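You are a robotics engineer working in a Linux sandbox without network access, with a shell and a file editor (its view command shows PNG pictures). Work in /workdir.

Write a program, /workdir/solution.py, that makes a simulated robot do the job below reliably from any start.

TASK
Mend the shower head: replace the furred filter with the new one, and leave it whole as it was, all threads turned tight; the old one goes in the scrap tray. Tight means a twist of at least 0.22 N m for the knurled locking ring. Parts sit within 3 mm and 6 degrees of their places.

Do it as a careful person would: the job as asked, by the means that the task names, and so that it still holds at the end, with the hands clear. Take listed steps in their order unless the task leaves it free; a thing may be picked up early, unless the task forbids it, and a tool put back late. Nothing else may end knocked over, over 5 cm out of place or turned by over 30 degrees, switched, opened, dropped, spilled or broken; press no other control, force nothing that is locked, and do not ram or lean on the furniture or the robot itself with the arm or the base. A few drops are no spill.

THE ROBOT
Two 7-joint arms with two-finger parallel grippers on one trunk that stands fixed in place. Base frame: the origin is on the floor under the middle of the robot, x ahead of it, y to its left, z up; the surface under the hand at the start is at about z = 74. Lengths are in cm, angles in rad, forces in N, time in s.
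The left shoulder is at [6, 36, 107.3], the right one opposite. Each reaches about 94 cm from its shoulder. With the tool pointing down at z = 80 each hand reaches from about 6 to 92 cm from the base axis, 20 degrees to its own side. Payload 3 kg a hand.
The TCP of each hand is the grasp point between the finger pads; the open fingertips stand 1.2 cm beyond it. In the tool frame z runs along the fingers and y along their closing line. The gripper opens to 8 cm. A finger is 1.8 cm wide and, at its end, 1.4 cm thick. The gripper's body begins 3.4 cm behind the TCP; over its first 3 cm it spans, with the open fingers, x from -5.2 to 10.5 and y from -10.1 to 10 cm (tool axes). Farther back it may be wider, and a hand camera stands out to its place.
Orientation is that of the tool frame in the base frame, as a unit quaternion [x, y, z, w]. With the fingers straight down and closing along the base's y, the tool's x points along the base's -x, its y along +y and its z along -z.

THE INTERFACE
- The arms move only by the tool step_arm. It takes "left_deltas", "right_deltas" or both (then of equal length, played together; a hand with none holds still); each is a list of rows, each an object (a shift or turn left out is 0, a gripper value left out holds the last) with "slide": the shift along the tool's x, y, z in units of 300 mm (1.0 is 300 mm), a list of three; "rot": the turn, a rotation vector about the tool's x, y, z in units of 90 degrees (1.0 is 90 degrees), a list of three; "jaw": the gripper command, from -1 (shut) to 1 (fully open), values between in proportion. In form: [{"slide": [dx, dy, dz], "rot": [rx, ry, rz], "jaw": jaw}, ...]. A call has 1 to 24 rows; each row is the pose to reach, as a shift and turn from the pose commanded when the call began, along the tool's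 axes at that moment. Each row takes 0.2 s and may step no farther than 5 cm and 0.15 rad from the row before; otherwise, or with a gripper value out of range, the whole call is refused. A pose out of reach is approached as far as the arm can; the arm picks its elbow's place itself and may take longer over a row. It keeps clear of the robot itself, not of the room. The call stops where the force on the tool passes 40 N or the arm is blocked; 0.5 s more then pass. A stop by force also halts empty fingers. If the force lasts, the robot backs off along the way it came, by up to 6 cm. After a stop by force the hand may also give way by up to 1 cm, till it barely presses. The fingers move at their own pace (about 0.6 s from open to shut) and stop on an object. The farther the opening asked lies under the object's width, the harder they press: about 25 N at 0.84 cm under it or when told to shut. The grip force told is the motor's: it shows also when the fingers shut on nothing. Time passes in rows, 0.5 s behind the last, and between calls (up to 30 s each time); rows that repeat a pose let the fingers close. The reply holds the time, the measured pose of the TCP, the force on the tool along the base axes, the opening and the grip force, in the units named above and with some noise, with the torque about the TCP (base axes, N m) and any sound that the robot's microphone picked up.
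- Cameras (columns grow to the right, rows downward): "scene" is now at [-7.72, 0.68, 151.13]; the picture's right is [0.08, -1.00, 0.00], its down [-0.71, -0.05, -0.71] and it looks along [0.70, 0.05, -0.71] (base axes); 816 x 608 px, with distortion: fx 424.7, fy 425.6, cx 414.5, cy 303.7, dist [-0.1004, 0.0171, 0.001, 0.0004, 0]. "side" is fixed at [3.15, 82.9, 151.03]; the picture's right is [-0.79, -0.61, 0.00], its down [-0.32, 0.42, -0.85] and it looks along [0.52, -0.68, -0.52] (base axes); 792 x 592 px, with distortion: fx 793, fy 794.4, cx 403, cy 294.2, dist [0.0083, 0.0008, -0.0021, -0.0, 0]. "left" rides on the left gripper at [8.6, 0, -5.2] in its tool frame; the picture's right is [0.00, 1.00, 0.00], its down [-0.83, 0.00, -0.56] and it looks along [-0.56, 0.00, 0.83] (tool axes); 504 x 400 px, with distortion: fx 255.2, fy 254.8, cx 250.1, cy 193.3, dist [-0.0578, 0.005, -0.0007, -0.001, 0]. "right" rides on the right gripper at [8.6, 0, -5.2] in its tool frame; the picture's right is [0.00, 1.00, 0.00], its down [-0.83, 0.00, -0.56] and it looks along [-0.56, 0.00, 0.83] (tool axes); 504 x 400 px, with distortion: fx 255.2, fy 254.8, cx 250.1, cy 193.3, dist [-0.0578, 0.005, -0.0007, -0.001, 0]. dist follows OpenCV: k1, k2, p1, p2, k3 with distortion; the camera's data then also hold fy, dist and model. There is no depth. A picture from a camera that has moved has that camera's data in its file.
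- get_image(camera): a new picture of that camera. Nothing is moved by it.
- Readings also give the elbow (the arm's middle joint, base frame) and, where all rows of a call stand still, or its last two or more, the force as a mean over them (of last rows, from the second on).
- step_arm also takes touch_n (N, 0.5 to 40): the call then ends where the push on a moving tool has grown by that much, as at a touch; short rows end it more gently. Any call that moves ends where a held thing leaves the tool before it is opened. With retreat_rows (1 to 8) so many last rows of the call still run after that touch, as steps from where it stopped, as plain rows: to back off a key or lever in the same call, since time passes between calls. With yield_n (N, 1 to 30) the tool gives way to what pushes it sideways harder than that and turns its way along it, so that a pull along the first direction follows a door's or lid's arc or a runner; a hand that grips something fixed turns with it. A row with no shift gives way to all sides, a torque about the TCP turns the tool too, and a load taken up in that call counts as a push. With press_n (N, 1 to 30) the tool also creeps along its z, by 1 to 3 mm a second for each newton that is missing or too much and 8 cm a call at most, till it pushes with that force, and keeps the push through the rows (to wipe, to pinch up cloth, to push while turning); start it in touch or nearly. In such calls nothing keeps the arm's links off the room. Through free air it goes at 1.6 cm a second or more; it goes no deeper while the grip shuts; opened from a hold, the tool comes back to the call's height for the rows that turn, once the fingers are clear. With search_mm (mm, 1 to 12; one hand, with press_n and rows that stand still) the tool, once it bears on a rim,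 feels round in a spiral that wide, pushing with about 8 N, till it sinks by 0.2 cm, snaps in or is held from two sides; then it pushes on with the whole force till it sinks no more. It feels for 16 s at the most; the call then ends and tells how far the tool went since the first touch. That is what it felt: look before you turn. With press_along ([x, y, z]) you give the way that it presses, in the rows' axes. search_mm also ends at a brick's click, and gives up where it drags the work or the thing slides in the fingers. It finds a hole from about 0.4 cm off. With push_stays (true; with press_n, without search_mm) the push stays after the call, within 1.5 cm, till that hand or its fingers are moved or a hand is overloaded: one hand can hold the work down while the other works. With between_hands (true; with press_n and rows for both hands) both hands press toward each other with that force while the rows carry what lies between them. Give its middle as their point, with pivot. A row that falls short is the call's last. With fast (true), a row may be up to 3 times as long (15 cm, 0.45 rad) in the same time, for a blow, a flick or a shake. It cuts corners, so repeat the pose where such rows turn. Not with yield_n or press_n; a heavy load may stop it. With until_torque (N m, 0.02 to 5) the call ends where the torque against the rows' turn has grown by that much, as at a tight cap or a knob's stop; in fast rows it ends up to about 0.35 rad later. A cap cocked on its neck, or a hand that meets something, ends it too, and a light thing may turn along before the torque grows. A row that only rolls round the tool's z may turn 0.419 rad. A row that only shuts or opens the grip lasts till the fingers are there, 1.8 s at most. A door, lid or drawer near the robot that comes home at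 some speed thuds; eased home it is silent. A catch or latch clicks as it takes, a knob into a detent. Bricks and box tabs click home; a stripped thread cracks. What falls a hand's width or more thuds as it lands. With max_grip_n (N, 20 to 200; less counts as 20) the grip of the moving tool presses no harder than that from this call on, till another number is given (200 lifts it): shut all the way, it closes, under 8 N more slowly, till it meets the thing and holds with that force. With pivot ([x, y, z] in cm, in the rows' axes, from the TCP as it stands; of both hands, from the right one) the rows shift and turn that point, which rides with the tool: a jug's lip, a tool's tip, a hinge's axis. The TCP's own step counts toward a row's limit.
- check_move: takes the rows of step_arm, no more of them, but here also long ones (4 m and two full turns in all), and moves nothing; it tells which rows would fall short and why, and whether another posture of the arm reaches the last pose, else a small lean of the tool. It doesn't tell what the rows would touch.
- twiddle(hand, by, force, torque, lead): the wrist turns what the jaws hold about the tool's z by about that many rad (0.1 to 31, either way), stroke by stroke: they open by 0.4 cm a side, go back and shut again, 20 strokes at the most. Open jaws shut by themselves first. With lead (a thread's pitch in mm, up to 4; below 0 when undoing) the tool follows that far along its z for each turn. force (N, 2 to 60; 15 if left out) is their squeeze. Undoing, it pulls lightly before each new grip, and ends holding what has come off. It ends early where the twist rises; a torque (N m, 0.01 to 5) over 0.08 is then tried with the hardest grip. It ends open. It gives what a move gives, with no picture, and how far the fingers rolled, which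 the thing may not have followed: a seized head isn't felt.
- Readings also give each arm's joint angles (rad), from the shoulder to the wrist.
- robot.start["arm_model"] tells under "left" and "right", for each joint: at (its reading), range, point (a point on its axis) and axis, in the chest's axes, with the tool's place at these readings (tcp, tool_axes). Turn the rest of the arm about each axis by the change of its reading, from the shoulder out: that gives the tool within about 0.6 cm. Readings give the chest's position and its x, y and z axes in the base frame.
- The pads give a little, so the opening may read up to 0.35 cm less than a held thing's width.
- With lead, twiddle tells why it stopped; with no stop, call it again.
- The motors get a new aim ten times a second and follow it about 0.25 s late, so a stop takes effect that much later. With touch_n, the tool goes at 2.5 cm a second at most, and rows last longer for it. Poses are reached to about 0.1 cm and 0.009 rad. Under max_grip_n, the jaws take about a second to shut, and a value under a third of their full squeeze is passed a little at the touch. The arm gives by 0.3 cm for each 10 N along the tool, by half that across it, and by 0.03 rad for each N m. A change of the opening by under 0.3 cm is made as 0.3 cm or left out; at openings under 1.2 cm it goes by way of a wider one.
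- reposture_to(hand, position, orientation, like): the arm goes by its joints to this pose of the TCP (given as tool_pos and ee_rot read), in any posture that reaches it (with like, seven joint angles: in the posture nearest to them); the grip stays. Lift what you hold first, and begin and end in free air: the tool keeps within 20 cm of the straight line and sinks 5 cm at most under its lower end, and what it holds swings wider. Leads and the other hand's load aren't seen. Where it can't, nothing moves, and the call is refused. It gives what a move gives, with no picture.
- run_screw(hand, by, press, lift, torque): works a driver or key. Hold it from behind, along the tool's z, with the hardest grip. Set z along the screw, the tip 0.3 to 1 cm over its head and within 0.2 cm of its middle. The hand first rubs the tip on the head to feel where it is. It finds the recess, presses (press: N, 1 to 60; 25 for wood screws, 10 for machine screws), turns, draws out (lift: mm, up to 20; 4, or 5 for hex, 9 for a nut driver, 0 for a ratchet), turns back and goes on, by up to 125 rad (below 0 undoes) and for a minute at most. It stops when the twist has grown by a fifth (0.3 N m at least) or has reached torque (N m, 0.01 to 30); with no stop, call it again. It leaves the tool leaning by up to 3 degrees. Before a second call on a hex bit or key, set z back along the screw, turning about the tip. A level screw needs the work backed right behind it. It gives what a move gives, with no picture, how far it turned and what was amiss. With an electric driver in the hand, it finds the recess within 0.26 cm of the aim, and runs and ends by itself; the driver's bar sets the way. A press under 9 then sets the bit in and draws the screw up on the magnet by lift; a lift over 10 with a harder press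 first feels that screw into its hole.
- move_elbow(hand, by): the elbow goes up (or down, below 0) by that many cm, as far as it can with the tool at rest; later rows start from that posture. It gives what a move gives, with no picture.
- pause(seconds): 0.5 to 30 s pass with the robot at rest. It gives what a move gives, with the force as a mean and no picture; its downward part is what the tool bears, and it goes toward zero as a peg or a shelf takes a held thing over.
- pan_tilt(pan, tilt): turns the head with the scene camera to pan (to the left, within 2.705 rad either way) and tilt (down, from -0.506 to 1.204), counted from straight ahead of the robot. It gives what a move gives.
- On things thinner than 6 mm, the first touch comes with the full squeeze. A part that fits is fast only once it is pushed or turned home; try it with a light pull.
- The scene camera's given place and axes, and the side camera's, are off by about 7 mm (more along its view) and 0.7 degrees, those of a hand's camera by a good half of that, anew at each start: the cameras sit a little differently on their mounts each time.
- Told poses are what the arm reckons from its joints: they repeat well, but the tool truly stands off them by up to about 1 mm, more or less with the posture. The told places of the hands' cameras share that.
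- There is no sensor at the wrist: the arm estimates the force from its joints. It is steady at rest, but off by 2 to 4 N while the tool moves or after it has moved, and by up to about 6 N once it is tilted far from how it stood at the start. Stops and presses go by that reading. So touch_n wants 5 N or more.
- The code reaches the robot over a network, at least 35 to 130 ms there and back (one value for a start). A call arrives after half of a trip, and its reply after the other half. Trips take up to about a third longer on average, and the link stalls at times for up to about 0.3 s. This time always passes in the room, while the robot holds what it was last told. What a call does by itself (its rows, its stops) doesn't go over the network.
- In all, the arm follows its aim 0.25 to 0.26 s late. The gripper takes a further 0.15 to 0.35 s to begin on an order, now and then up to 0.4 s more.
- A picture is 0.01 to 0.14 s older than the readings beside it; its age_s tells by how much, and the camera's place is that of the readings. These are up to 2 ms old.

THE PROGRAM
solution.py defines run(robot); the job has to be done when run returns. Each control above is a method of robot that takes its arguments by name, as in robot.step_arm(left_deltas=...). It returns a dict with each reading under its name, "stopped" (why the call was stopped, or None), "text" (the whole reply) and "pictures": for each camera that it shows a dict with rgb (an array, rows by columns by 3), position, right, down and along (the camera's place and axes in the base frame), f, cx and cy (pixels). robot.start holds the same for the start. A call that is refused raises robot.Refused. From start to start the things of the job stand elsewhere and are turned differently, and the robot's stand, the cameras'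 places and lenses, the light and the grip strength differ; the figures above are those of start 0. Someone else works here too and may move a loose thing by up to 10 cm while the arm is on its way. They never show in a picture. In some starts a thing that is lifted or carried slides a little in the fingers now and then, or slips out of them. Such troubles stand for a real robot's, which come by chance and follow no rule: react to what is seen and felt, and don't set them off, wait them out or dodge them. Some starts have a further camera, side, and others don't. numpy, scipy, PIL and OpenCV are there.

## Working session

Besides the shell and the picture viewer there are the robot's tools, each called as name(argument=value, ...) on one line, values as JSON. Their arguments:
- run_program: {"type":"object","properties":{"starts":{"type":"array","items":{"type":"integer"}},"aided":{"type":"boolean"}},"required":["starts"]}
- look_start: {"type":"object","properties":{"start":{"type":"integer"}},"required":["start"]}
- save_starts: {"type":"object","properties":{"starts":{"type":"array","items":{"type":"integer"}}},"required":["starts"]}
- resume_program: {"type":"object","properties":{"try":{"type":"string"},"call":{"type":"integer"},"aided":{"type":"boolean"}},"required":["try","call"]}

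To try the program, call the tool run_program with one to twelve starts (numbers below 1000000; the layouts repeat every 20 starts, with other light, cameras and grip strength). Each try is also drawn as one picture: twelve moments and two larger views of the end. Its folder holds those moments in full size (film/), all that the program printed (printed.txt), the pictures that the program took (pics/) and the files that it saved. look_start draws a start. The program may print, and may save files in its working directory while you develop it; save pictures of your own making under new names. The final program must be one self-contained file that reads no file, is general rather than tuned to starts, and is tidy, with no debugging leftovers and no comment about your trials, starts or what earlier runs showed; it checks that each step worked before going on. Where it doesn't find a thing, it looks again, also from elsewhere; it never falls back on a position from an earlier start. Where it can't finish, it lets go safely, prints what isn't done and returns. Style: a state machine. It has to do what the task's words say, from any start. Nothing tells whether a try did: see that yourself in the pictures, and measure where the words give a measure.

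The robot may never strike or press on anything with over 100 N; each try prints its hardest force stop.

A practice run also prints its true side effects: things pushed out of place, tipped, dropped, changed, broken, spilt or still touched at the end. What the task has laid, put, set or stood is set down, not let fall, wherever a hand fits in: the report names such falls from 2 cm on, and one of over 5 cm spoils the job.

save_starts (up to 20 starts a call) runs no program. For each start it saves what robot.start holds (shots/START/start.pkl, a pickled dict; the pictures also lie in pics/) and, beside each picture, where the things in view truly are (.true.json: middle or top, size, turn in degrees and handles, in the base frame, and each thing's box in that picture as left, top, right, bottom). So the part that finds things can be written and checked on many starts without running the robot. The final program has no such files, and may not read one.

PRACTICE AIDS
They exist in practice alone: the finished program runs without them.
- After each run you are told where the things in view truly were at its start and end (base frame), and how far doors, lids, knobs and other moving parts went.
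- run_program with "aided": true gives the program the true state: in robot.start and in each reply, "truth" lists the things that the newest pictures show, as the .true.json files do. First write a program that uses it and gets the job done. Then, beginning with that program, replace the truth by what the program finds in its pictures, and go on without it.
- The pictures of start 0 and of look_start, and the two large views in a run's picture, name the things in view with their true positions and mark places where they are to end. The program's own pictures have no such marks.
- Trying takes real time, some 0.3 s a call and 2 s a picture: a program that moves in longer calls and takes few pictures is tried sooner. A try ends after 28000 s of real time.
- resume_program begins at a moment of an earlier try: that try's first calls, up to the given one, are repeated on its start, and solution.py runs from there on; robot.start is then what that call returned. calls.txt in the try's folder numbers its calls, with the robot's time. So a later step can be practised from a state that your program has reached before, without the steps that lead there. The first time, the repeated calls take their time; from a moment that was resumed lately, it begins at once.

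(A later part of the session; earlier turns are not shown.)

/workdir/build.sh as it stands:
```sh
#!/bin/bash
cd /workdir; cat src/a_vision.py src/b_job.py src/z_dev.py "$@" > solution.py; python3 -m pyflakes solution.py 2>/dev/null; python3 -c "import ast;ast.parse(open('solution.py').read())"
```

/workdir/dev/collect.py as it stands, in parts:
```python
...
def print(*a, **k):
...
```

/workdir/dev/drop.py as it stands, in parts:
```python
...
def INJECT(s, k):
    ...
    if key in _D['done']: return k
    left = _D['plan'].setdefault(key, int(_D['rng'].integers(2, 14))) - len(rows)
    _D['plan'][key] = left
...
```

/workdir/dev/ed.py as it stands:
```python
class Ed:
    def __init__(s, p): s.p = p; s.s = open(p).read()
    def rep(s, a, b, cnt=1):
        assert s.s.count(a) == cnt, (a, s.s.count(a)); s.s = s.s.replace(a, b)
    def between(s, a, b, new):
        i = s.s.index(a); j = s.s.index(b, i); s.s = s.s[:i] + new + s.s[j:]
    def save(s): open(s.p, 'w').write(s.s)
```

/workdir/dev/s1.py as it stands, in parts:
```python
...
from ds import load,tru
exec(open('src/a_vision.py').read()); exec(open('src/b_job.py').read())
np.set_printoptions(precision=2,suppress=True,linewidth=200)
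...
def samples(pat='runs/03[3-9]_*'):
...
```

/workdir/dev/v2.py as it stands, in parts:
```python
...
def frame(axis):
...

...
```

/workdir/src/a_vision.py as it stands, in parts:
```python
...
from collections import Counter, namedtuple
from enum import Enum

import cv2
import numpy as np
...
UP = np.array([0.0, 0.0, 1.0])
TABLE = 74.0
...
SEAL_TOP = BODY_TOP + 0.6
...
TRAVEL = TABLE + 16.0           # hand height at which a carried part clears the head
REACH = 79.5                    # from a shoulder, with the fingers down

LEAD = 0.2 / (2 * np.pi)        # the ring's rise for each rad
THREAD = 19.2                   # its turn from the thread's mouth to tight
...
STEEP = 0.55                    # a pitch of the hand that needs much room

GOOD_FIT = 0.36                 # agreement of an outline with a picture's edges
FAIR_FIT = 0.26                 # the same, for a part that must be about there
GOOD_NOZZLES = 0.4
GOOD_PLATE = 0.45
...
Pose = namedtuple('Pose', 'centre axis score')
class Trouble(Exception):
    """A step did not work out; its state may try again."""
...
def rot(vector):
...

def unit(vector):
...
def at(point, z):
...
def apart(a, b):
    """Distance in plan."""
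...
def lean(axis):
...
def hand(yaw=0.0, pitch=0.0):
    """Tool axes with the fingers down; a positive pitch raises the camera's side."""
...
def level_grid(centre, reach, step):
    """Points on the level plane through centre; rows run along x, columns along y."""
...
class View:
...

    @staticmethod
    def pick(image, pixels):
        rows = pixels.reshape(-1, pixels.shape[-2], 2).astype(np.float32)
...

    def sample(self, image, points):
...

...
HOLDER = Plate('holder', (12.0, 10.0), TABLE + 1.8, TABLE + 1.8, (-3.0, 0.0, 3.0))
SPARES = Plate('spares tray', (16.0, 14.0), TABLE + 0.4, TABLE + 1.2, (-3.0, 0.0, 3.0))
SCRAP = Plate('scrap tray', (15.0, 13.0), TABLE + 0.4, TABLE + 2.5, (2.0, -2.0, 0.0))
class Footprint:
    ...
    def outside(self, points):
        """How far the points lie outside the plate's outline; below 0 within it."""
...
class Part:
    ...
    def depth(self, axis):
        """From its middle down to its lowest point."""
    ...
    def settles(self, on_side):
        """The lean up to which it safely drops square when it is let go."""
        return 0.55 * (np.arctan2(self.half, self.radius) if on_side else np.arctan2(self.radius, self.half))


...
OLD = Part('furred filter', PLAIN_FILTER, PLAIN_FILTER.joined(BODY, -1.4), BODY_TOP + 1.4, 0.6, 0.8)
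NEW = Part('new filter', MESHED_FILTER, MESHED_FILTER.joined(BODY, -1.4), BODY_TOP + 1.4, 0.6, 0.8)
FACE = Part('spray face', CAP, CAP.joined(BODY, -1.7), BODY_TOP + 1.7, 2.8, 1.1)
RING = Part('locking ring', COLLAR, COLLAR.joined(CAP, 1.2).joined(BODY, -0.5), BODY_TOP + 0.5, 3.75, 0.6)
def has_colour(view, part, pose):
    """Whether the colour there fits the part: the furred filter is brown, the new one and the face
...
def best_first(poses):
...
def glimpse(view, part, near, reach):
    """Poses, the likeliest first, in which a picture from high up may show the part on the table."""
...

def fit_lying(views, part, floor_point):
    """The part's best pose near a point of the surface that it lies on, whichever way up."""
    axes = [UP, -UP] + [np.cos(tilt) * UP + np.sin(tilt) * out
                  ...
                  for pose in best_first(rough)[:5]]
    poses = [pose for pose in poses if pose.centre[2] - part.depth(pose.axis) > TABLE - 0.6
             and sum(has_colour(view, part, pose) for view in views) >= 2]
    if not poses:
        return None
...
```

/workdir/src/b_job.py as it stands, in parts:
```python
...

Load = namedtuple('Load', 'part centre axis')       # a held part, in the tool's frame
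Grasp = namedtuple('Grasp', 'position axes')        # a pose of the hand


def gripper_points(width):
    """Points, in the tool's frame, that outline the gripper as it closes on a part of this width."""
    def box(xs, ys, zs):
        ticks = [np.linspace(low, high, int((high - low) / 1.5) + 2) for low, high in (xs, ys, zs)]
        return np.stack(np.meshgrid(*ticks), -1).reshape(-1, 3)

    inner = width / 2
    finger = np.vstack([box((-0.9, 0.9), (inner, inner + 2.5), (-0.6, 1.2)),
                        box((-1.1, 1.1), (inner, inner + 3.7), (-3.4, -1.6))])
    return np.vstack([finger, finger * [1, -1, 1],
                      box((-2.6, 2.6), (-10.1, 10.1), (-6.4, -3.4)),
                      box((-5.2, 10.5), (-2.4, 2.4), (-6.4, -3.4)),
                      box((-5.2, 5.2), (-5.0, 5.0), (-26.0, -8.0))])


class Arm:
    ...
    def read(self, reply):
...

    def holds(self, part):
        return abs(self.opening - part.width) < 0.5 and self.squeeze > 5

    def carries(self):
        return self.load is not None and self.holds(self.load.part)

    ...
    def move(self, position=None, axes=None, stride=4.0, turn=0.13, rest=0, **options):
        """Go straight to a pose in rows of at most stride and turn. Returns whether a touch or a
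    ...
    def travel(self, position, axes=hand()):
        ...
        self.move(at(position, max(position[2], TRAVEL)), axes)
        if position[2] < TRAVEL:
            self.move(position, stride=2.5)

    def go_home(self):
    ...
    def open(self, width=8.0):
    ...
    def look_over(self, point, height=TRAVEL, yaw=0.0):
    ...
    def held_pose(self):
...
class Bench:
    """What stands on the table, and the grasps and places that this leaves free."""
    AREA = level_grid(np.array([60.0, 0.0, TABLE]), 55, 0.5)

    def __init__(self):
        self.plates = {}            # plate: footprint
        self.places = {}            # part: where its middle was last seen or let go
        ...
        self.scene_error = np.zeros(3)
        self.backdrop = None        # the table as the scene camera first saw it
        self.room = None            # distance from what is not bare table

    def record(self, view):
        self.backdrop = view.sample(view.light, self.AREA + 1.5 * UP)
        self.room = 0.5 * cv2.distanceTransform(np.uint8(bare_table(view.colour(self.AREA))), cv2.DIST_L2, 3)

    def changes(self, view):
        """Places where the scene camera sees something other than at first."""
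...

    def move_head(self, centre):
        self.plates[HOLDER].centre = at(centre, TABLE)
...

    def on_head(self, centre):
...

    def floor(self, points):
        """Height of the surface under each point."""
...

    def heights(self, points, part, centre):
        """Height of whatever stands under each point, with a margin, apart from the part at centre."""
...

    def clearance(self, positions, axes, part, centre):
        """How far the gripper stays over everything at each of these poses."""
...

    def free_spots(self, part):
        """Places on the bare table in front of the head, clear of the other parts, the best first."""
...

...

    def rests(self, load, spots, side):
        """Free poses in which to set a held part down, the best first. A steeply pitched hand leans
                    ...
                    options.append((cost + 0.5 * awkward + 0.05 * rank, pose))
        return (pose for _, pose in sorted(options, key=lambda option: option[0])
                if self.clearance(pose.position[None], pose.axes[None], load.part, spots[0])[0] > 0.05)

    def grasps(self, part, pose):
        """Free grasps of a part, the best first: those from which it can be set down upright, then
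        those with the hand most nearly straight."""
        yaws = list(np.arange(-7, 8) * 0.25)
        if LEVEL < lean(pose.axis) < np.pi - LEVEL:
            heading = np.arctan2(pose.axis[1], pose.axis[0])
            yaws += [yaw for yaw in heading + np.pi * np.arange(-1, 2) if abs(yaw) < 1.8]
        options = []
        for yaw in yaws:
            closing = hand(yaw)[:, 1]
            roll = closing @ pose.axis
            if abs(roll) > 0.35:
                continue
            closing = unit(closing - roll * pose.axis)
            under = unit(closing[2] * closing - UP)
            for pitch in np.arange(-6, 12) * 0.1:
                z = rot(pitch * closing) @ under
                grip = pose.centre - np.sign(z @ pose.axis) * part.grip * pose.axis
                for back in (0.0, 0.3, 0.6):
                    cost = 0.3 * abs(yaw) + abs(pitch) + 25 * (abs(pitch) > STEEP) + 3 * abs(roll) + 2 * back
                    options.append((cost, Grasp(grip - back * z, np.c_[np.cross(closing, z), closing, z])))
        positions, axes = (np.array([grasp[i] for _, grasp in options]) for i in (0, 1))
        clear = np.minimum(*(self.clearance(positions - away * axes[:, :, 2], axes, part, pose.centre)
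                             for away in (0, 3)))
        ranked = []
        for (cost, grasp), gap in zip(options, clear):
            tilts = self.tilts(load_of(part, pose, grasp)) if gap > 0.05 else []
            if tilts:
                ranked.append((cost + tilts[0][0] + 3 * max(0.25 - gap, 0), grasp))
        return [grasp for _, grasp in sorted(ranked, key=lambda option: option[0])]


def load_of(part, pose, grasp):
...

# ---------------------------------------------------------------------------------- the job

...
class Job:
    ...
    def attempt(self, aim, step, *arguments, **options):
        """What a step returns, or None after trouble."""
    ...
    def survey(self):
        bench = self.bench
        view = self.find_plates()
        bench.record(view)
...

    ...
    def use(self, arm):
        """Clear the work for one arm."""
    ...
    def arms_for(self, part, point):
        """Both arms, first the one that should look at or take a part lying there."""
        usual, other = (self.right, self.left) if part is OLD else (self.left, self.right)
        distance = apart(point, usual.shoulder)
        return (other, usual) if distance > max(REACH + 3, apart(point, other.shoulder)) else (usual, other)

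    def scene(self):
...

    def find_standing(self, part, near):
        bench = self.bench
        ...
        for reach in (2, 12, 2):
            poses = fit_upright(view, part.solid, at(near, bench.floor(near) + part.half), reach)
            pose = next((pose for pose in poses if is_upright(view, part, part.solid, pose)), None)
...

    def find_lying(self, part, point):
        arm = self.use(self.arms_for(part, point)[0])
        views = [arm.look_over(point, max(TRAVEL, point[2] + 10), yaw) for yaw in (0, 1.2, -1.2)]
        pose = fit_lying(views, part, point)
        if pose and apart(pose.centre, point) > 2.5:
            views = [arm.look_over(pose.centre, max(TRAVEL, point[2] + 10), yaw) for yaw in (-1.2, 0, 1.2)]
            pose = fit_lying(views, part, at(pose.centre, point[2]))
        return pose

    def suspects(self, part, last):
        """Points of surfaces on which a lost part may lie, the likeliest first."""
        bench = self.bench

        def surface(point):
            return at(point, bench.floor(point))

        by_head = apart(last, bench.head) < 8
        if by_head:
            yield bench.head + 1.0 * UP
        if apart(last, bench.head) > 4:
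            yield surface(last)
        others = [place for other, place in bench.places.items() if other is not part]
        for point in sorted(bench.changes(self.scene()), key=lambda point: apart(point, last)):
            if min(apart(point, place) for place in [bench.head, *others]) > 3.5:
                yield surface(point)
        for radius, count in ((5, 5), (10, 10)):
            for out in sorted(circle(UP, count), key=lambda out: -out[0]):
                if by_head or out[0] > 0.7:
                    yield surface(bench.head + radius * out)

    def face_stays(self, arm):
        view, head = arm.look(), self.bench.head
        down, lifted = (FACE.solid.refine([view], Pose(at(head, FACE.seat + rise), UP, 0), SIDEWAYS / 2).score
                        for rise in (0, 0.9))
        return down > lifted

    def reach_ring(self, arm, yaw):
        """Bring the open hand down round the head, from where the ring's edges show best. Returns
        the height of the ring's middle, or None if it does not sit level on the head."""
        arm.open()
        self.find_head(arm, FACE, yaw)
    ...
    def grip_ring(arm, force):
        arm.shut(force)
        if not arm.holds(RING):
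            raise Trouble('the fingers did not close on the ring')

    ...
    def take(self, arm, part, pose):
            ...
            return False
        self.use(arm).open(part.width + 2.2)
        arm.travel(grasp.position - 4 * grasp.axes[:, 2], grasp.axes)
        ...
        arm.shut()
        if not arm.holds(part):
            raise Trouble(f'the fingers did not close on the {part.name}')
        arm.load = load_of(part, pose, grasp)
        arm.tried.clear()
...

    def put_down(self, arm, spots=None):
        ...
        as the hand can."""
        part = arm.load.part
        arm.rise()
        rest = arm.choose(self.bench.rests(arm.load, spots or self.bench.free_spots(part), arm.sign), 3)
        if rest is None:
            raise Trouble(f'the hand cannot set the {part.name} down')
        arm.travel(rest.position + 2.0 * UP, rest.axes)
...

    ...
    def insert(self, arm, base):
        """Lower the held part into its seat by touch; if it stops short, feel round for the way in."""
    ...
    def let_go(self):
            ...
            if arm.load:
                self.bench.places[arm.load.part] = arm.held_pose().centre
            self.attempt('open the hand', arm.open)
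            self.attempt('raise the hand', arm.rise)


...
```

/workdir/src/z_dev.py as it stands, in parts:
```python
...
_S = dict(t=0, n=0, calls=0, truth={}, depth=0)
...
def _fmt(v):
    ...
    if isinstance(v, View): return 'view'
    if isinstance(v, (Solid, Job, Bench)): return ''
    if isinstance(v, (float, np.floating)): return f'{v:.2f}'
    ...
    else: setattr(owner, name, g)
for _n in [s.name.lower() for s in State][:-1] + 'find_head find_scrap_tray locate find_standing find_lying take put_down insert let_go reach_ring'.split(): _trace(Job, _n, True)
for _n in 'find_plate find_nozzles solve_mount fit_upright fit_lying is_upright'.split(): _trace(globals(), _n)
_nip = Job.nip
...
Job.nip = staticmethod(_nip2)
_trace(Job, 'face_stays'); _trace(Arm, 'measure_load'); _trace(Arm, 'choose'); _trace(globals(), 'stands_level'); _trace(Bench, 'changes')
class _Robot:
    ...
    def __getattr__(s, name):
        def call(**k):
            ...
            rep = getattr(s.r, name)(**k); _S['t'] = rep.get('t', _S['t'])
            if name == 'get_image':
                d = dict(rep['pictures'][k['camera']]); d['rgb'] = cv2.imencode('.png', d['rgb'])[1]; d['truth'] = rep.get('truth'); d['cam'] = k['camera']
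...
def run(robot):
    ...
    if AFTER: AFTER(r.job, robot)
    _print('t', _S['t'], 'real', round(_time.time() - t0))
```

```bash
cd /workdir && grep -h "= is_upright" runs/02[568]*/log.txt runs/03*/log.txt | grep "True" | sed -E 's/.*view +([a-z]+ [a-z]+) +Pose\(\[[^]]* ([0-9.]+) *\].* s ([0-9.]+)\).*/\1 \2 \3/' | awk '{k=$1" "($3>80?"seat":"table"); a[k]=a[k]" "$4} END{for(k in a) print k, a[k]}' | python3 -c "
import sys
for l in sys.stdin:
    w=l.split(); v=sorted(map(float,w[2:])); print(w[:2],len(v),v[:9],v[len(v)//2])"
```

```text
['locking', 'seat'] 1 [0.45] 0.45
['spray', 'seat'] 47 [0.43, 0.53, 0.53, 0.54, 0.54, 0.54, 0.55, 0.55, 0.55] 0.58
['spray', 'table'] 54 [0.38, 0.39, 0.42, 0.42, 0.43, 0.43, 0.43, 0.43, 0.44] 0.48
['new', 'table'] 36 [0.58, 0.58, 0.59, 0.59, 0.6, 0.6, 0.6, 0.61, 0.61] 0.63
['furred', 'table'] 36 [0.36, 0.37, 0.37, 0.42, 0.42, 0.42, 0.45, 0.47, 0.47] 0.53
['new', 'seat'] 19 [0.52, 0.55, 0.55, 0.56, 0.56, 0.57, 0.57, 0.58, 0.58] 0.59
['locking', 'table'] 53 [0.47, 0.5, 0.51, 0.52, 0.53, 0.53, 0.54, 0.54, 0.55] 0.58
['furred', 'seat'] 29 [0.37, 0.53, 0.58, 0.58, 0.59, 0.59, 0.6, 0.62, 0.62] 0.64
```

```bash
cd /workdir && python3 - <<'EOF'
import sys; sys.path.insert(0,'dev')
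from ed import Ed
e=Ed('src/a_vision.py')
e.rep("GOOD_FIT = 0.36                 # agreement of an outline with a picture's edges\nFAIR_FIT = 0.26                 # the same, for a part that must be about there\n",
"SURE_FIT = 0.46                 # agreement of an outline with a picture's edges: beyond doubt,\nGOOD_FIT = 0.36                 # enough where nothing fits better,\nFAIR_FIT = 0.26                 # and enough for a part that must be about there\n")
e.rep('''        return 0.55 * (np.arctan2(self.half, self.radius) if on_side else np.arctan2(self.radius, self.half))
''','''        return 0.55 * np.where(on_side, np.arctan2(self.half, self.radius), np.arctan2(self.radius, self.half))
''')
e.rep("REACH = 79.5                    # from a shoulder, with the fingers down\n","REACH = 79.5                    # from a shoulder, with the fingers down\nNEAR, FAR = 38.0, 75.0          # the range of x from which a hand may look, turned any way\n")
e.rep('''    poses = [pose for pose in poses if pose.centre[2] - part.depth(pose.axis) > TABLE - 0.6
             and sum(has_colour(view, part, pose) for view in views) >= 2]
''','''    poses = [pose for pose in poses if is_borne(pose) and sum(has_colour(view, part, pose) for view in views) >= 2]
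''')
e.rep('''def fit_lying(views, part, floor_point):
    """The part's best pose near a point of the surface that it lies on, whichever way up."""''','''def fit_lying(views, part, floor_point, is_borne):
    """The part's best pose near a point of the surface that it lies on, whichever way up, among
    those in which something would bear it; None if there is none."""''')
e.rep("from enum import Enum\n","from enum import Enum\nfrom functools import lru_cache, partial\n")
e.save()

e=Ed('src/b_job.py')
e.between("Load = namedtuple(","def gripper_points",'''Grasp = namedtuple('Grasp', 'position axes')        # a pose of the hand


class Load(namedtuple('Load', 'part centre axis')):
    """A part between the fingers, in the tool's frame."""

    @classmethod
    def of(cls, part, pose, grasp):
        return cls(part, grasp.axes.T @ (pose.centre - grasp.position), grasp.axes.T @ pose.axis)

    @property
    def width(self):
        return 2 * self.part.half if abs(self.axis[1]) > 0.7 else self.part.width


@lru_cache
''')
e.rep('''    def holds(self, part):
        return abs(self.opening - part.width) < 0.5 and self.squeeze > 5
''','''    def holds(self, width):
        return abs(self.opening - width) < 0.5 and self.squeeze > 5
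''')
e.rep("self.holds(self.load.part)","self.holds(self.load.width)")
e.rep("arm.holds(RING)","arm.holds(RING.width)")
e.rep('''        if position[2] < TRAVEL:
            self.move(position, stride=2.5)
''','''        if position[2] < TRAVEL and self.move(position, stride=2.5, touch_n=12):
            raise Trouble(f'the {self.side} hand met something on its way down')
''')
e.rep('''        self.backdrop = None        # the table as the scene camera first saw it
''','')
e.rep('''        self.backdrop = view.sample(view.light, self.AREA + 1.5 * UP)
''','')
e.between("    def changes(self, view):","    def move_head","")
e.rep('''    AREA = level_grid(np.array([60.0, 0.0, TABLE]), 55, 0.5)
''','''    AREA = level_grid(np.array([60.0, 0.0, TABLE]), 55, 0.5)
    PITCHES = np.arange(-12, 24) * 0.05
    PITCHED = np.array([hand(0, pitch) for pitch in PITCHES])
''')
e.between("    def floor(self, points):","    def heights(",'''    def surface(self, point):
        """The point of the table or of a plate that lies under this one."""
        floors = [plate.floor for plate, footprint in self.plates.items() if footprint.outside(point) < 0]
        return at(point, max([TABLE] + floors))

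    def bears(self, part, pose):
        """Whether the part would rest on something in this pose."""
        low = pose.centre[2] - part.depth(pose.axis)
        return self.on_head(pose.centre) or TABLE - 0.6 < low < self.surface(pose.centre)[2] + 1.5

''')
e.between("    def clearance(","    def free_spots",'''    def clearance(self, grasp, load):
        """How far the gripper stays over everything else as it takes or leaves a part."""
        points = gripper_points(load.width) @ grasp.axes.T + grasp.position
        points = np.vstack([points, points - 3 * grasp.axes[:, 2]])
        return (points[:, 2] - self.heights(points, load.part, grasp.position + grasp.axes @ load.centre)).min()

''')
e.between("    @staticmethod\n    def tilts(load):","    def rests(",'''    def tilts(self, load):
        """Ways to let go of a held part so that it settles square: (cost, the hand's pitch, its
        height), the best first. Upright is best, then on its side, from where it can be stood up."""
        part, axes, rises = load.part, self.PITCHED @ load.axis, self.PITCHED[:, 2]
        quarters = np.round(lean(axes) / (np.pi / 2))
        misses = np.abs(lean(axes) - quarters * np.pi / 2)
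        heights = part.depth(axes) - rises @ load.centre
        good = (misses < part.settles(quarters == 1)) & (heights + (gripper_points(load.width) @ rises.T).min(0) > 0.15)
        costs = 10 * quarters * (part is not OLD) + 4 * misses + 0.2 * np.abs(self.PITCHES)
        return sorted(zip(costs[good], self.PITCHES[good], heights[good]))

''')
e.rep('''        return (pose for _, pose in sorted(options, key=lambda option: option[0])
                if self.clearance(pose.position[None], pose.axes[None], load.part, spots[0])[0] > 0.05)
''','''        return (pose for pose in cheapest_first(options) if self.clearance(pose, load) > 0.05)
''')
e.between("    def grasps(self, part, pose):","# ---------------------------------------------------------------------------------- the job",'''    def grasps(self, part, pose):
        """Free grasps of a part, across it or by its ends, the best first: those from which it can
        be set down upright, then those with the hand most nearly straight."""
        options = []
        for yaw in np.arange(-7, 8) * 0.25:
            closing = hand(yaw)[:, 1]
            along = closing @ pose.axis
            by_ends = abs(along) > 0.95
            if abs(along) > 0.35 and not by_ends:
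                continue
            closing = np.sign(along) * pose.axis if by_ends else unit(closing - along * pose.axis)
            under = unit(closing[2] * closing - UP)
            for pitch in np.arange(-6, 12) * 0.1:
                z = rot(pitch * closing) @ under
                inward = (part.radius - 1.1) * z if by_ends else np.sign(z @ pose.axis) * part.grip * pose.axis
                for back in (0.0, 0.3, 0.6):
                    grasp = Grasp(pose.centre - inward - back * z, np.c_[np.cross(closing, z), closing, z])
                    load = Load.of(part, pose, grasp)
                    tilts, gap = self.tilts(load), self.clearance(grasp, load)
                    awkward = 0.3 * abs(yaw) + abs(pitch) + 25 * (abs(pitch) > STEEP) + 3 * abs(closing[2])
                    if tilts and gap > 0.05:
                        options.append((tilts[0][0] + awkward + 2 * back + 3 * max(0.25 - gap, 0), grasp))
        return cheapest_first(options)


def cheapest_first(options):
    return [option for _, option in sorted(options, key=lambda pair: pair[0])]


''')
e.rep('''        distance = apart(point, usual.shoulder)
        return (other, usual) if distance > max(REACH + 3, apart(point, other.shoulder)) else (usual, other)
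''','''        far, near = apart(point, usual.shoulder), apart(point, other.shoulder)
        return (other, usual) if far > max(REACH + 3, near) or far > near + 25 else (usual, other)
''')
e.between("        bench = self.bench\n        last = bench.places[part]","    def find_standing",'''        last = self.bench.places[part]
        pose = self.find_standing(part, last)
        if pose is None:
            pose = self.search(part, last)
        elif part is OLD and pose.score < SURE_FIT:
            pose = self.find_lying(part, pose.centre - part.half * UP) or pose
        self.bench.places[part] = pose.centre
        return pose

''')
e.rep("at(near, bench.floor(near) + part.half)","bench.surface(near) + part.half * UP")
e.between("    def find_lying(","    def face_stays",'''    def find_lying(self, part, point):
        """Look at a point of a surface from three sides, and again if the part seems to lie beside it."""
        arm = self.use(self.arms_for(part, point)[0])
        for yaws in ((0, 1.2, -1.2), (-1.2, 0, 1.2)):
            stand = np.array([np.clip(point[0], NEAR, FAR), point[1], max(TRAVEL, point[2] + 10)])
            views = [arm.look_over(stand, stand[2], yaw) for yaw in yaws]
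            pose = fit_lying(views, part, point, partial(self.bench.bears, part))
            if pose is None or pose.score < GOOD_FIT - 0.04 or apart(pose.centre, point) < 2.0:
                break
            point = at(pose.centre, point[2])
        return pose if pose and pose.score > GOOD_FIT else None

    def search(self, part, last):
        """The best fit wherever a part may have got to. The ring's outline is the easiest to mistake."""
        print(f'Searching for the {part.name}.')
        searched, poses = [place for other, place in self.bench.places.items()
                           if other is not part and not self.bench.on_head(place)], []
        for point in self.suspects(part, last, searched):
            searched.append(point)
            poses += filter(None, [self.attempt('look closely', self.find_lying, part, point)])
            if poses and poses[-1].score > (SURE_FIT if part is RING else GOOD_FIT + 0.04):
                break
        if not poses:
            raise Trouble(f'the {part.name} is nowhere to be seen')
        return best_first(poses)[0]

    def suspects(self, part, last, searched):
        """Points of surfaces on which a lost part may lie: where it was, then where pictures from
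        high up seem to show it, apart from the places already searched."""
        bench = self.bench
        yield bench.head + 1.0 * UP if apart(last, bench.head) < 4 else bench.surface(last)
        stands = sorted((np.array([x, y, TABLE]) for x in (42, 62) for y in (-35, 0, 35)),
                        key=lambda stand: apart(stand, last))
        for stand in [np.array([np.clip(last[0] - 10, 42, 62), last[1], TABLE]), *stands]:
            view = self.use(self.left if stand[1] > 0 else self.right).look_over(stand, TABLE + 28)
            poses = glimpse(view, part, stand + [10, 0, 0], 25)
            for _ in range(3):
                pose = next((pose for pose in poses if pose.score > GOOD_FIT - 0.04 and pose.centre[0] < FAR + 10
                             and all(apart(pose.centre, place) > 2.5 for place in searched)), None)
                if pose:
                    yield bench.surface(pose.centre)

''')
e.rep("self.use(arm).open(part.width + 2.2)","load = Load.of(part, pose, grasp)\n        self.use(arm).open(load.width + 2.2)")
e.rep("if not arm.holds(part):","if not arm.holds(load.width):")
e.rep("arm.load = load_of(part, pose, grasp)","arm.load = load")
e.rep('''        part = arm.load.part
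        self.bench.places[part] = arm.held_pose().centre
        arm.tried.clear()
        arm.open(part.width + 2.2)
''','''        self.bench.places[arm.load.part] = arm.held_pose().centre
        arm.tried.clear()
        arm.open(arm.load.width + 2.2)
''')
e.save()
e=Ed('src/z_dev.py')
e.rep("; _trace(Bench, 'changes')","")
e.rep("find_standing find_lying take","find_standing find_lying search take")
e.rep("fit_lying is_upright'","fit_lying is_upright glimpse'")
e.rep("    if isinstance(v, (Solid, Job, Bench)): return ''","    if isinstance(v, (Solid, Job, Bench, partial)): return ''")
e.rep("            if name == 'get_image':","""            for sd in ('left', 'right'):
                if sd + '_joint angles' in rep:
                    j = np.array(rep[sd + '_joint angles']); lo, hi = _S.get(sd, (j, j)); _S[sd] = (np.minimum(lo, j), np.maximum(hi, j))
            if name == 'get_image':""")
e.rep("    _print('t', _S['t']","    _log('JOINTS', _S.get('left'), _S.get('right'))\n    _print('t', _S['t']")
e.save()
EOF
./build.sh; cat > dev/g1.py <<'EOF'
exec(open('dev/s1.py').read().split("if __name__")[0])
from collections import defaultdict
rng=np.random.default_rng(1)
b=next(samples('runs/033_start6'))['bench']; b.places={}
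res=defaultdict(list); t0=time.time(); n=0
for part in (NEW,FACE,RING):
  for where in ('holder top','holder side','spares in','spares out','scrap in'):
    for o in ('up','down','side'):
      for k in range(4):
        pl={'h':HOLDER,'sp':SPARES,'sc':SCRAP}['h' if where[0]=='h' else where[:2]]; f=b.plates[pl]
        q=rng.integers(4); R=rot((f.yaw+q*np.pi/2)*UP); half=pl.size[q%2]/2; out=R[:,0]; tan=R[:,1]
        h=rng.normal()*0.3
        axis={'up':UP,'down':-UP,'side':(np.cos(h)*tan+np.sin(h)*out)*rng.choice([-1,1])}[o]
        ext=part.radius if o!='side' else part.half*abs(np.sin(h))+part.radius*np.cos(h)
        if where=='holder top': c=f.centre+out*max(3.0+ext,rng.uniform(3,5)); z=pl.floor
        elif where.endswith('in'): c=f.centre+out*(half-0.5-ext)+tan*rng.uniform(-3,3); z=pl.floor
        else: c=f.centre+out*(half+ext)+tan*rng.uniform(-4,4); z=TABLE
        pose=Pose(at(c,z+part.depth(axis)),axis,1); G=b.grasps(part,pose); n+=1
        res[part.name[:6],where].append(o[0]+('-' if not G else 'S' if abs(G[0].axes[2,2])<0.84 else 'e' if abs(G[0].axes[:,1]@axis)>.7 else '+'))
for k,v in res.items(): print(k,' '.join(v))
print((time.time()-t0)/n)
EOF
python3 dev/g1.py
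```

```text
('new fi', 'holder top') u- uS u- uS dS dS dS dS sS sS sS sS
('new fi', 'holder side') u+ u+ uS u+ dS dS d+ d+ se s- s- sS
('new fi', 'spares in') u+ u+ u+ u+ d+ d+ d+ d+ se se se se
('new fi', 'spares out') u+ u+ u+ u+ d+ d+ d+ d+ se se se se
('new fi', 'scrap in') u+ u+ u+ u+ d+ d+ d+ d- s- se s- s-
('spray ', 'holder top') uS uS uS uS dS dS dS dS se sS se se
('spray ', 'holder side') u+ u+ u+ u+ d+ d+ d+ d+ sS sS se se
('spray ', 'spares in') u+ u+ u+ u+ d+ d+ d+ d+ s+ s+ s+ s+
('spray ', 'spares out') u+ u+ u+ u+ d+ d+ d+ d+ s+ s+ s+ s+
('spray ', 'scrap in') u+ u+ u+ u+ d+ d+ d+ d+ se se se se
('lockin', 'holder top') u+ u+ uS uS dS dS d+ d+ se se se se
('lockin', 'holder side') u+ u- u+ u+ d- d+ d+ d+ se se se se
('lockin', 'spares in') u+ u+ u+ u+ d+ d+ d+ d+ s+ s+ s+ s+
('lockin', 'spares out') u+ u+ u+ u+ d+ d+ d+ d+ s+ s+ s+ s+
('lockin', 'scrap in') u- u- u+ u+ d- d- d+ d- se s+ se s+
0.9645870645840963
```

```bash
cd /workdir && python3 - <<'EOF'
import sys; sys.path.insert(0,'dev')
from ed import Ed
e=Ed('src/b_job.py')
e.between("    def heights(self","    def clearance(",'''    def heights(self, points, besides):
        """Height of whatever stands under each point, with a margin, apart from one part."""
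        heights = np.where(apart(points, self.head) < 2.8, SEAL_TOP + 0.15, TABLE)
        for plate, footprint in self.plates.items():
            outside = footprint.outside(points)
            heights = np.maximum(heights, np.where(outside < -0.7, plate.floor, plate.rim) * (outside < 0.25))
        for part, place in self.places.items():
            if part is not besides:
                heights = np.maximum(heights, (place[2] + part.half + 0.5) * (apart(points, place) < part.radius + 0.4))
        return heights

''')
e.rep("self.heights(points, load.part, grasp.position + grasp.axes @ load.centre)","self.heights(points, load.part)")
e.rep("np.arange(-6, 12) * 0.1","np.arange(-7, 12) * 0.1")
e.save()
EOF
sed -i "s/pose=Pose(at(c,z+part.depth(axis)),axis,1);/pose=Pose(at(c,z+part.depth(axis)),axis,1); b.places={} if part is NEW else {NEW:at(b.head,NEW.seat)} if part is FACE else {FACE:at(b.head,FACE.seat)};/" dev/g1.py; python3 dev/g1.py
cat > dev/g2.py <<'EOF'
exec(open('dev/s1.py').read().split("if __name__")[0])
b=next(samples('runs/033_start6'))['bench']
b.places={p:at(b.head,p.seat) for p in (OLD,FACE,RING)}
for part in (RING,FACE,OLD):
    pose=Pose(b.places[part],UP,1); G=b.grasps(part,pose); print(part.name,G[0].position-pose.centre,G[0].axes[:,2],b.clearance(G[0],Load.of(part,pose,G[0])),[ (g.position[2].round(2),g.axes[0,2].round(2)) for g in G if abs(g.axes[0,1])<.01 and .25<g.axes[0,2]<.32][:1]); del b.places[part]
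for part in (RING,FACE,NEW):
    pose=Pose(np.array([42,0,TABLE+part.half]),UP,1); G=b.grasps(part,pose); L=Load.of(part,pose,G[0]); print(part.name,G[0].position-pose.centre,G[0].axes[:,2],b.clearance(G[0],L))
EOF
python3 dev/g2.py
```

```text
('new fi', 'holder top') u+ u+ u+ u+ d+ d+ d+ d+ se se se se
('new fi', 'holder side') u+ u+ u+ u+ d+ d+ d+ d+ se s- se se
('new fi', 'spares in') u+ u+ u+ u+ d+ d+ d+ d+ se se se s+
('new fi', 'spares out') u+ u+ u+ u+ d+ d+ d+ d+ se se se se
('new fi', 'scrap in') u+ u+ u+ u+ d+ d+ d+ d+ sS se s- s-
('spray ', 'holder top') u+ u+ u+ u+ d+ d+ d+ d+ se se se se
('spray ', 'holder side') u+ u+ u+ u+ d+ d+ d+ d+ se se s+ se
('spray ', 'spares in') u+ u+ u+ u+ d+ d+ d+ d+ s+ s+ s+ s+
('spray ', 'spares out') u+ u+ u+ u+ d+ d+ d+ d+ s+ s+ s+ s+
('spray ', 'scrap in') u+ u+ u+ u+ d+ d+ d+ d+ s+ se s+ s+
('lockin', 'holder top') u+ u+ uS uS dS dS d+ d+ se se se se
('lockin', 'holder side') u+ u- u+ u+ d- d+ d+ d+ se se se se
('lockin', 'spares in') u+ u+ u+ u+ d+ d+ d+ d+ s+ s+ s+ s+
('lockin', 'spares out') u+ u+ u+ u+ d+ d+ d+ d+ s+ s+ s+ s+
('lockin', 'scrap in') u- u+ u+ u+ d- d+ d+ d- s+ s+ s+ s+
0.9978163162867228
locking ring [0.  0.  0.6] [ 0.  0. -1.] 0.5999999999965837 [(np.float64(83.39), np.float64(0.3))]
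spray face [0.  0.  1.1] [ 0.  0. -1.] 0.8500000000012022 [(np.float64(84.8), np.float64(0.3))]
furred filter [0.  0.  0.8] [ 0.  0. -1.] 0.2500000000012079 [(np.float64(84.49), np.float64(0.3))]
locking ring [0.  0.  0.6] [ 0.  0. -1.] 0.2500000000011937
spray face [0.  0.  1.1] [ 0.  0. -1.] 1.6000000000012022
new filter [0.  0.  0.8] [ 0.  0. -1.] 1.000000000001208
```

```bash
cd /workdir && sed -i "s/integers(2, 14)/integers(4, 7)/" dev/drop.py && cat >> dev/drop.py <<'EOF'
_real_print = print
def print(*a, **k):
    if 'file' in k or a[0].startswith(('The shower', 'Not done')): _real_print(*a, **k)
    else: _log('PRINT', *a)
EOF
cat > dev/sum.sh <<'EOF'
#!/bin/bash
for r in /workdir/runs/$1_*; do echo "== $(basename $r)"; grep "INJECT\|PRINT\|< search\|JOINTS" $r/log.txt | grep -v "Searching" | sed 's/  */ /g; s/#[0-9]* //; s/PRINT While trying to [^:]*://; s/INJECT DROP (.\([a-z ]*\).*/DROP \1/; s/\.[0-9] / /' | awk '/DROP/{d=1; printf "%s;", $0; next} d&&/left the fingers/{d=0; next} {print ""; printf "%s", substr($0,1,170)}'; echo; done
EOF
chmod +x dev/sum.sh; ./build.sh dev/drop.py
```

```text
(no output)
```

run_program(starts=[35,39,40,41,42,43], aided=true)

```text
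start 35: the program ran to its end; ended at 2578 s after 965 calls; force stops 0; side effects: none; picture: runs/034_start35/film.png
truly, at the start (base frame, cm): shower head holder middle [54.6, -4.7, 75.8], turned -126.0 degrees; shower head body middle [54.6, -4.7, 79.2], turned -126.0 degrees; new filter middle [63.2, 16.2, 75.8], turned -87.0 degrees; spray face middle [54.6, -4.7, 83.7], turned -126.0 degrees; knurled locking ring middle [54.6, -4.7, 81.9], turned -126.0 degrees; scrap tray top [57.4, -32.8, 74.4], turned -57.0 degrees; spares tray middle [63.2, 16.2, 74.6], turned -87.0 degrees; scrap tray middle [57.4, -32.8, 75.2], turned -57.0 degrees
truly, at the end (base frame, cm): shower head holder middle [54.6, -4.7, 75.8], turned -126.0 degrees; shower head body middle [54.6, -4.7, 79.2], turned -125.0 degrees; new filter middle [54.5, -4.7, 83.4], turned -87.0 degrees; spray face middle [54.5, -4.7, 83.7], turned -88.0 degrees; knurled locking ring middle [54.6, -4.7, 82.5], turned 121.0 degrees; furred filter middle [56.9, -33.0, 75.9], turned 164.0 degrees; scrap tray top [57.4, -32.8, 74.4], turned -57.0 degrees; scrap tray middle [57.4, -32.8, 75.2], turned -57.0 degrees; guest towel middle [64.4, -63.5, 76.4], its own corners [[52.6, -59.5, 74.7], [54.3, -69.9, 74.7], [75.0, -69.9, 76.5], [76.9, -57.6, 78.9]], 26% lying open; laundry tub middle [64.5, -63.7, 77.2], turned -90.0 degrees; spares tray middle [63.2, 16.2, 74.6], turned -87.0 degrees
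Not done: turn the locking ring tight; check the closed head.
t 2577.7 real 3260

start 39: the program ran to its end; ended at 1959 s after 621 calls; force stops 0; side effects: none; picture: runs/034_start39/film.png
truly, at the start (base frame, cm): shower head holder middle [59.5, 0.0, 75.8], turned -137.0 degrees; shower head body middle [59.5, 0.0, 79.2], turned -137.0 degrees; new filter middle [63.7, 27.7, 75.8], turned -86.0 degrees; spray face middle [59.5, 0.0, 83.7], turned -137.0 degrees; knurled locking ring middle [59.5, 0.0, 81.9], turned -137.0 degrees; scrap tray top [57.7, -26.4, 74.4], turned -70.0 degrees; spares tray middle [63.7, 27.7, 74.6], turned -86.0 degrees; scrap tray middle [57.7, -26.4, 75.2], turned -70.0 degrees
truly, at the end (base frame, cm): shower head holder middle [59.5, 0.0, 75.8], turned -137.0 degrees; shower head body middle [59.5, 0.0, 79.2], turned -136.0 degrees; new filter middle [63.7, 27.7, 75.8], turned -86.0 degrees; spray face middle [59.5, 0.0, 83.7], turned -136.0 degrees; knurled locking ring middle [48.6, 3.4, 76.9], turned 165.0 degrees; scrap tray top [57.6, -26.4, 74.4], turned -69.0 degrees; scrap tray middle [57.6, -26.4, 75.2], turned -69.0 degrees; guest towel middle [64.4, -53.5, 76.4], its own corners [[52.7, -49.5, 74.7], [54.3, -59.9, 74.7], [75.0, -59.9, 76.5], [76.9, -47.6, 78.9]], 26% lying open; laundry tub middle [64.5, -53.7, 77.2], turned -90.0 degrees; spares tray middle [63.7, 27.7, 74.6], turned -86.0 degrees
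Not done: set the locking ring aside; set the spray face aside; put the furred filter in the scrap tray; fit the new filter; fit the spray face; put the locking ring on; turn the locking ring tight; check the closed head.
t 1959.1 real 2564

start 40: the program ran to its end; ended at 811 s after 438 calls; force stops 0; side effects: none; picture: runs/034_start40/film.png
truly, at the start (base frame, cm): shower head holder middle [71.9, 5.7, 75.8], turned -125.0 degrees; shower head body middle [71.9, 5.7, 79.2], turned -125.0 degrees; new filter middle [71.1, 28.1, 75.8], turned -105.0 degrees; spray face middle [71.9, 5.7, 83.7], turned -125.0 degrees; knurled locking ring middle [71.9, 5.7, 81.9], turned -125.0 degrees; scrap tray top [80.6, -22.8, 74.4], turned -83.0 degrees; spares tray middle [71.1, 28.1, 74.6], turned -105.0 degrees; scrap tray middle [80.6, -22.8, 75.2], turned -83.0 degrees; shower head leaflet middle [92.5, 9.7, 87.3], turned -89.0 degrees
truly, at the end (base frame, cm): shower head holder middle [71.9, 5.8, 75.8], turned -126.0 degrees; shower head body middle [71.9, 5.8, 79.2], turned -129.0 degrees; new filter middle [71.9, 5.8, 83.4], turned 7.0 degrees; spray face middle [71.9, 5.8, 83.7], turned 23.0 degrees; knurled locking ring middle [71.9, 5.8, 81.9], turned -66.0 degrees; furred filter middle [80.8, -22.8, 75.8], turned -133.0 degrees; scrap tray top [80.6, -22.8, 74.4], turned -83.0 degrees; spares tray middle [71.1, 28.1, 74.6], turned -105.0 degrees; guest towel middle [74.4, -53.5, 76.4], its own corners [[62.7, -49.5, 74.7], [64.3, -59.9, 74.7], [85.1, -59.9, 76.5], [86.9, -47.5, 78.9]], 26% lying open; laundry tub middle [74.5, -53.7, 77.2], turned -90.0 degrees
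nip 0.81 0.1
The shower head is mended.
t 811.4 real 982

start 41: the program ran to its end; ended at 889 s after 444 calls; force stops 0; side effects: none; picture: runs/034_start41/film.png
truly, at the start (base frame, cm): shower head holder middle [68.8, 4.0, 75.8], turned -139.0 degrees; shower head body middle [68.8, 4.0, 79.2], turned -139.0 degrees; new filter middle [66.8, 28.7, 75.8], turned -82.0 degrees; spray face middle [68.8, 4.0, 83.7], turned -139.0 degrees; knurled locking ring middle [68.8, 4.0, 81.9], turned -139.0 degrees; scrap tray top [70.7, -28.5, 74.4], turned -89.0 degrees; spares tray middle [66.8, 28.7, 74.6], turned -82.0 degrees; scrap tray middle [70.7, -28.5, 75.2], turned -89.0 degrees; shower head leaflet middle [90.7, 11.3, 87.3], turned -98.0 degrees
truly, at the end (base frame, cm): 
Not done: fit the spray face; put the locking ring on; turn the locking ring tight; check the closed head.
t 889.0 real 1102

start 42: the program ran to its end; ended at 814 s after 409 calls; force stops 0; side effects: none; picture: runs/034_start42/film.png
truly, at the start (base frame, cm): shower head holder middle [71.2, 4.0, 75.8], turned -73.0 degrees; shower head body middle [71.2, 4.0, 79.2], turned -73.0 degrees; new filter middle [68.0, 31.2, 75.8], turned -88.0 degrees; spray face middle [71.2, 4.0, 83.7], turned -73.0 degrees; knurled locking ring middle [71.2, 4.0, 81.9], turned -73.0 degrees; scrap tray top [72.0, -19.4, 74.4], turned -101.0 degrees; scrap tray middle [72.0, -19.4, 75.2], turned -101.0 degrees; spares tray middle [68.0, 31.2, 74.6], turned -88.0 degrees; guest towel middle [74.4, -48.5, 76.4], its own corners [[62.7, -44.6, 74.7], [64.3, -54.9, 74.7], [85.0, -54.9, 76.5], [86.9, -42.6, 78.9]], 26% lying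 open; laundry tub middle [74.5, -48.7, 77.2], turned -90.0 degrees
truly, at the end (base frame, cm): shower head holder middle [71.0, 4.3, 75.8], turned 45.0 degrees; shower head body middle [71.0, 4.3, 79.2], turned 45.0 degrees; new filter middle [70.9, 4.2, 83.4], turned -99.0 degrees; spray face middle [70.9, 4.3, 83.7], turned -77.0 degrees; knurled locking ring middle [71.0, 4.3, 81.9], turned 94.0 degrees; furred filter middle [71.9, -19.2, 75.9], turned 164.0 degrees; scrap tray top [72.0, -19.4, 74.4], turned -101.0 degrees; spares tray middle [68.0, 31.2, 74.6], turned -88.0 degrees; guest towel middle [74.4, -48.5, 76.4], its own corners [[62.7, -44.6, 74.7], [64.3, -54.9, 74.7], [85.0, -54.9, 76.5], [86.9, -42.6, 78.9]], 26% lying open; laundry tub middle [74.5, -48.7, 77.2], turned -90.0 degrees
nip 0.41 0.12
The shower head is mended.
t 814.3 real 1019

start 43: the program ran to its end; ended at 7610 s after 1900 calls; force stops 0; side effects: shower face on the floor; picture: runs/034_start43/film.png
truly, at the start (base frame, cm): shower head holder middle [63.7, -4.2, 75.8], turned -97.0 degrees; shower head body middle [63.7, -4.2, 79.2], turned -97.0 degrees; new filter middle [62.6, 16.6, 75.8], turned -74.0 degrees; spray face middle [63.7, -4.2, 83.7], turned -97.0 degrees; knurled locking ring middle [63.7, -4.2, 81.9], turned -97.0 degrees; scrap tray top [68.0, -33.5, 74.4], turned -73.0 degrees; scrap tray middle [68.0, -33.5, 75.2], turned -73.0 degrees; spares tray middle [62.6, 16.6, 74.6], turned -74.0 degrees; shower head leaflet middle [90.8, -0.9, 87.3], turned -83.0 degrees; guest towel middle [69.4, -58.5, 76.4], its own corners [[57.7, -54.5, 74.7], [59.3, -64.9, 74.7], [80.0, -64.9, 76.5], [81.9, -52.6, 78.9]], 26%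 lying open; laundry tub middle [69.5, -58.7, 77.2], turned -90.0 degrees
truly, at the end (base frame, cm): shower head holder middle [63.8, -4.5, 75.8], turned 16.0 degrees; shower head body middle [63.9, -4.5, 79.2], turned 16.0 degrees; new filter middle [62.6, 16.6, 75.8], turned -74.0 degrees; spray face middle [47.1, 10.6, 1.7], turned 135.0 degrees; knurled locking ring middle [48.0, 1.0, 74.8], turned 135.0 degrees; furred filter middle [63.9, -4.5, 83.4], turned 24.0 degrees; scrap tray top [68.0, -33.5, 74.4], turned -73.0 degrees; scrap tray middle [68.0, -33.5, 75.2], turned -73.0 degrees; guest towel middle [69.4, -58.5, 76.4], its own corners [[57.7, -54.5, 74.7], [59.3, -64.9, 74.7], [80.0, -64.9, 76.5], [81.9, -52.6, 78.9]], 26% lying open; laundry tub middle [69.5, -58.7, 77.2], turned -90.0 degrees; spares tray middle [62.6, 16.6, 74.6], turned -74.0 degrees
Not done: set the spray face aside; put the furred filter in the scrap tray; fit the new filter; fit the spray face; put the locking ring on; turn the locking ring tight; check the closed head.
t 7609.8 real 9244
```

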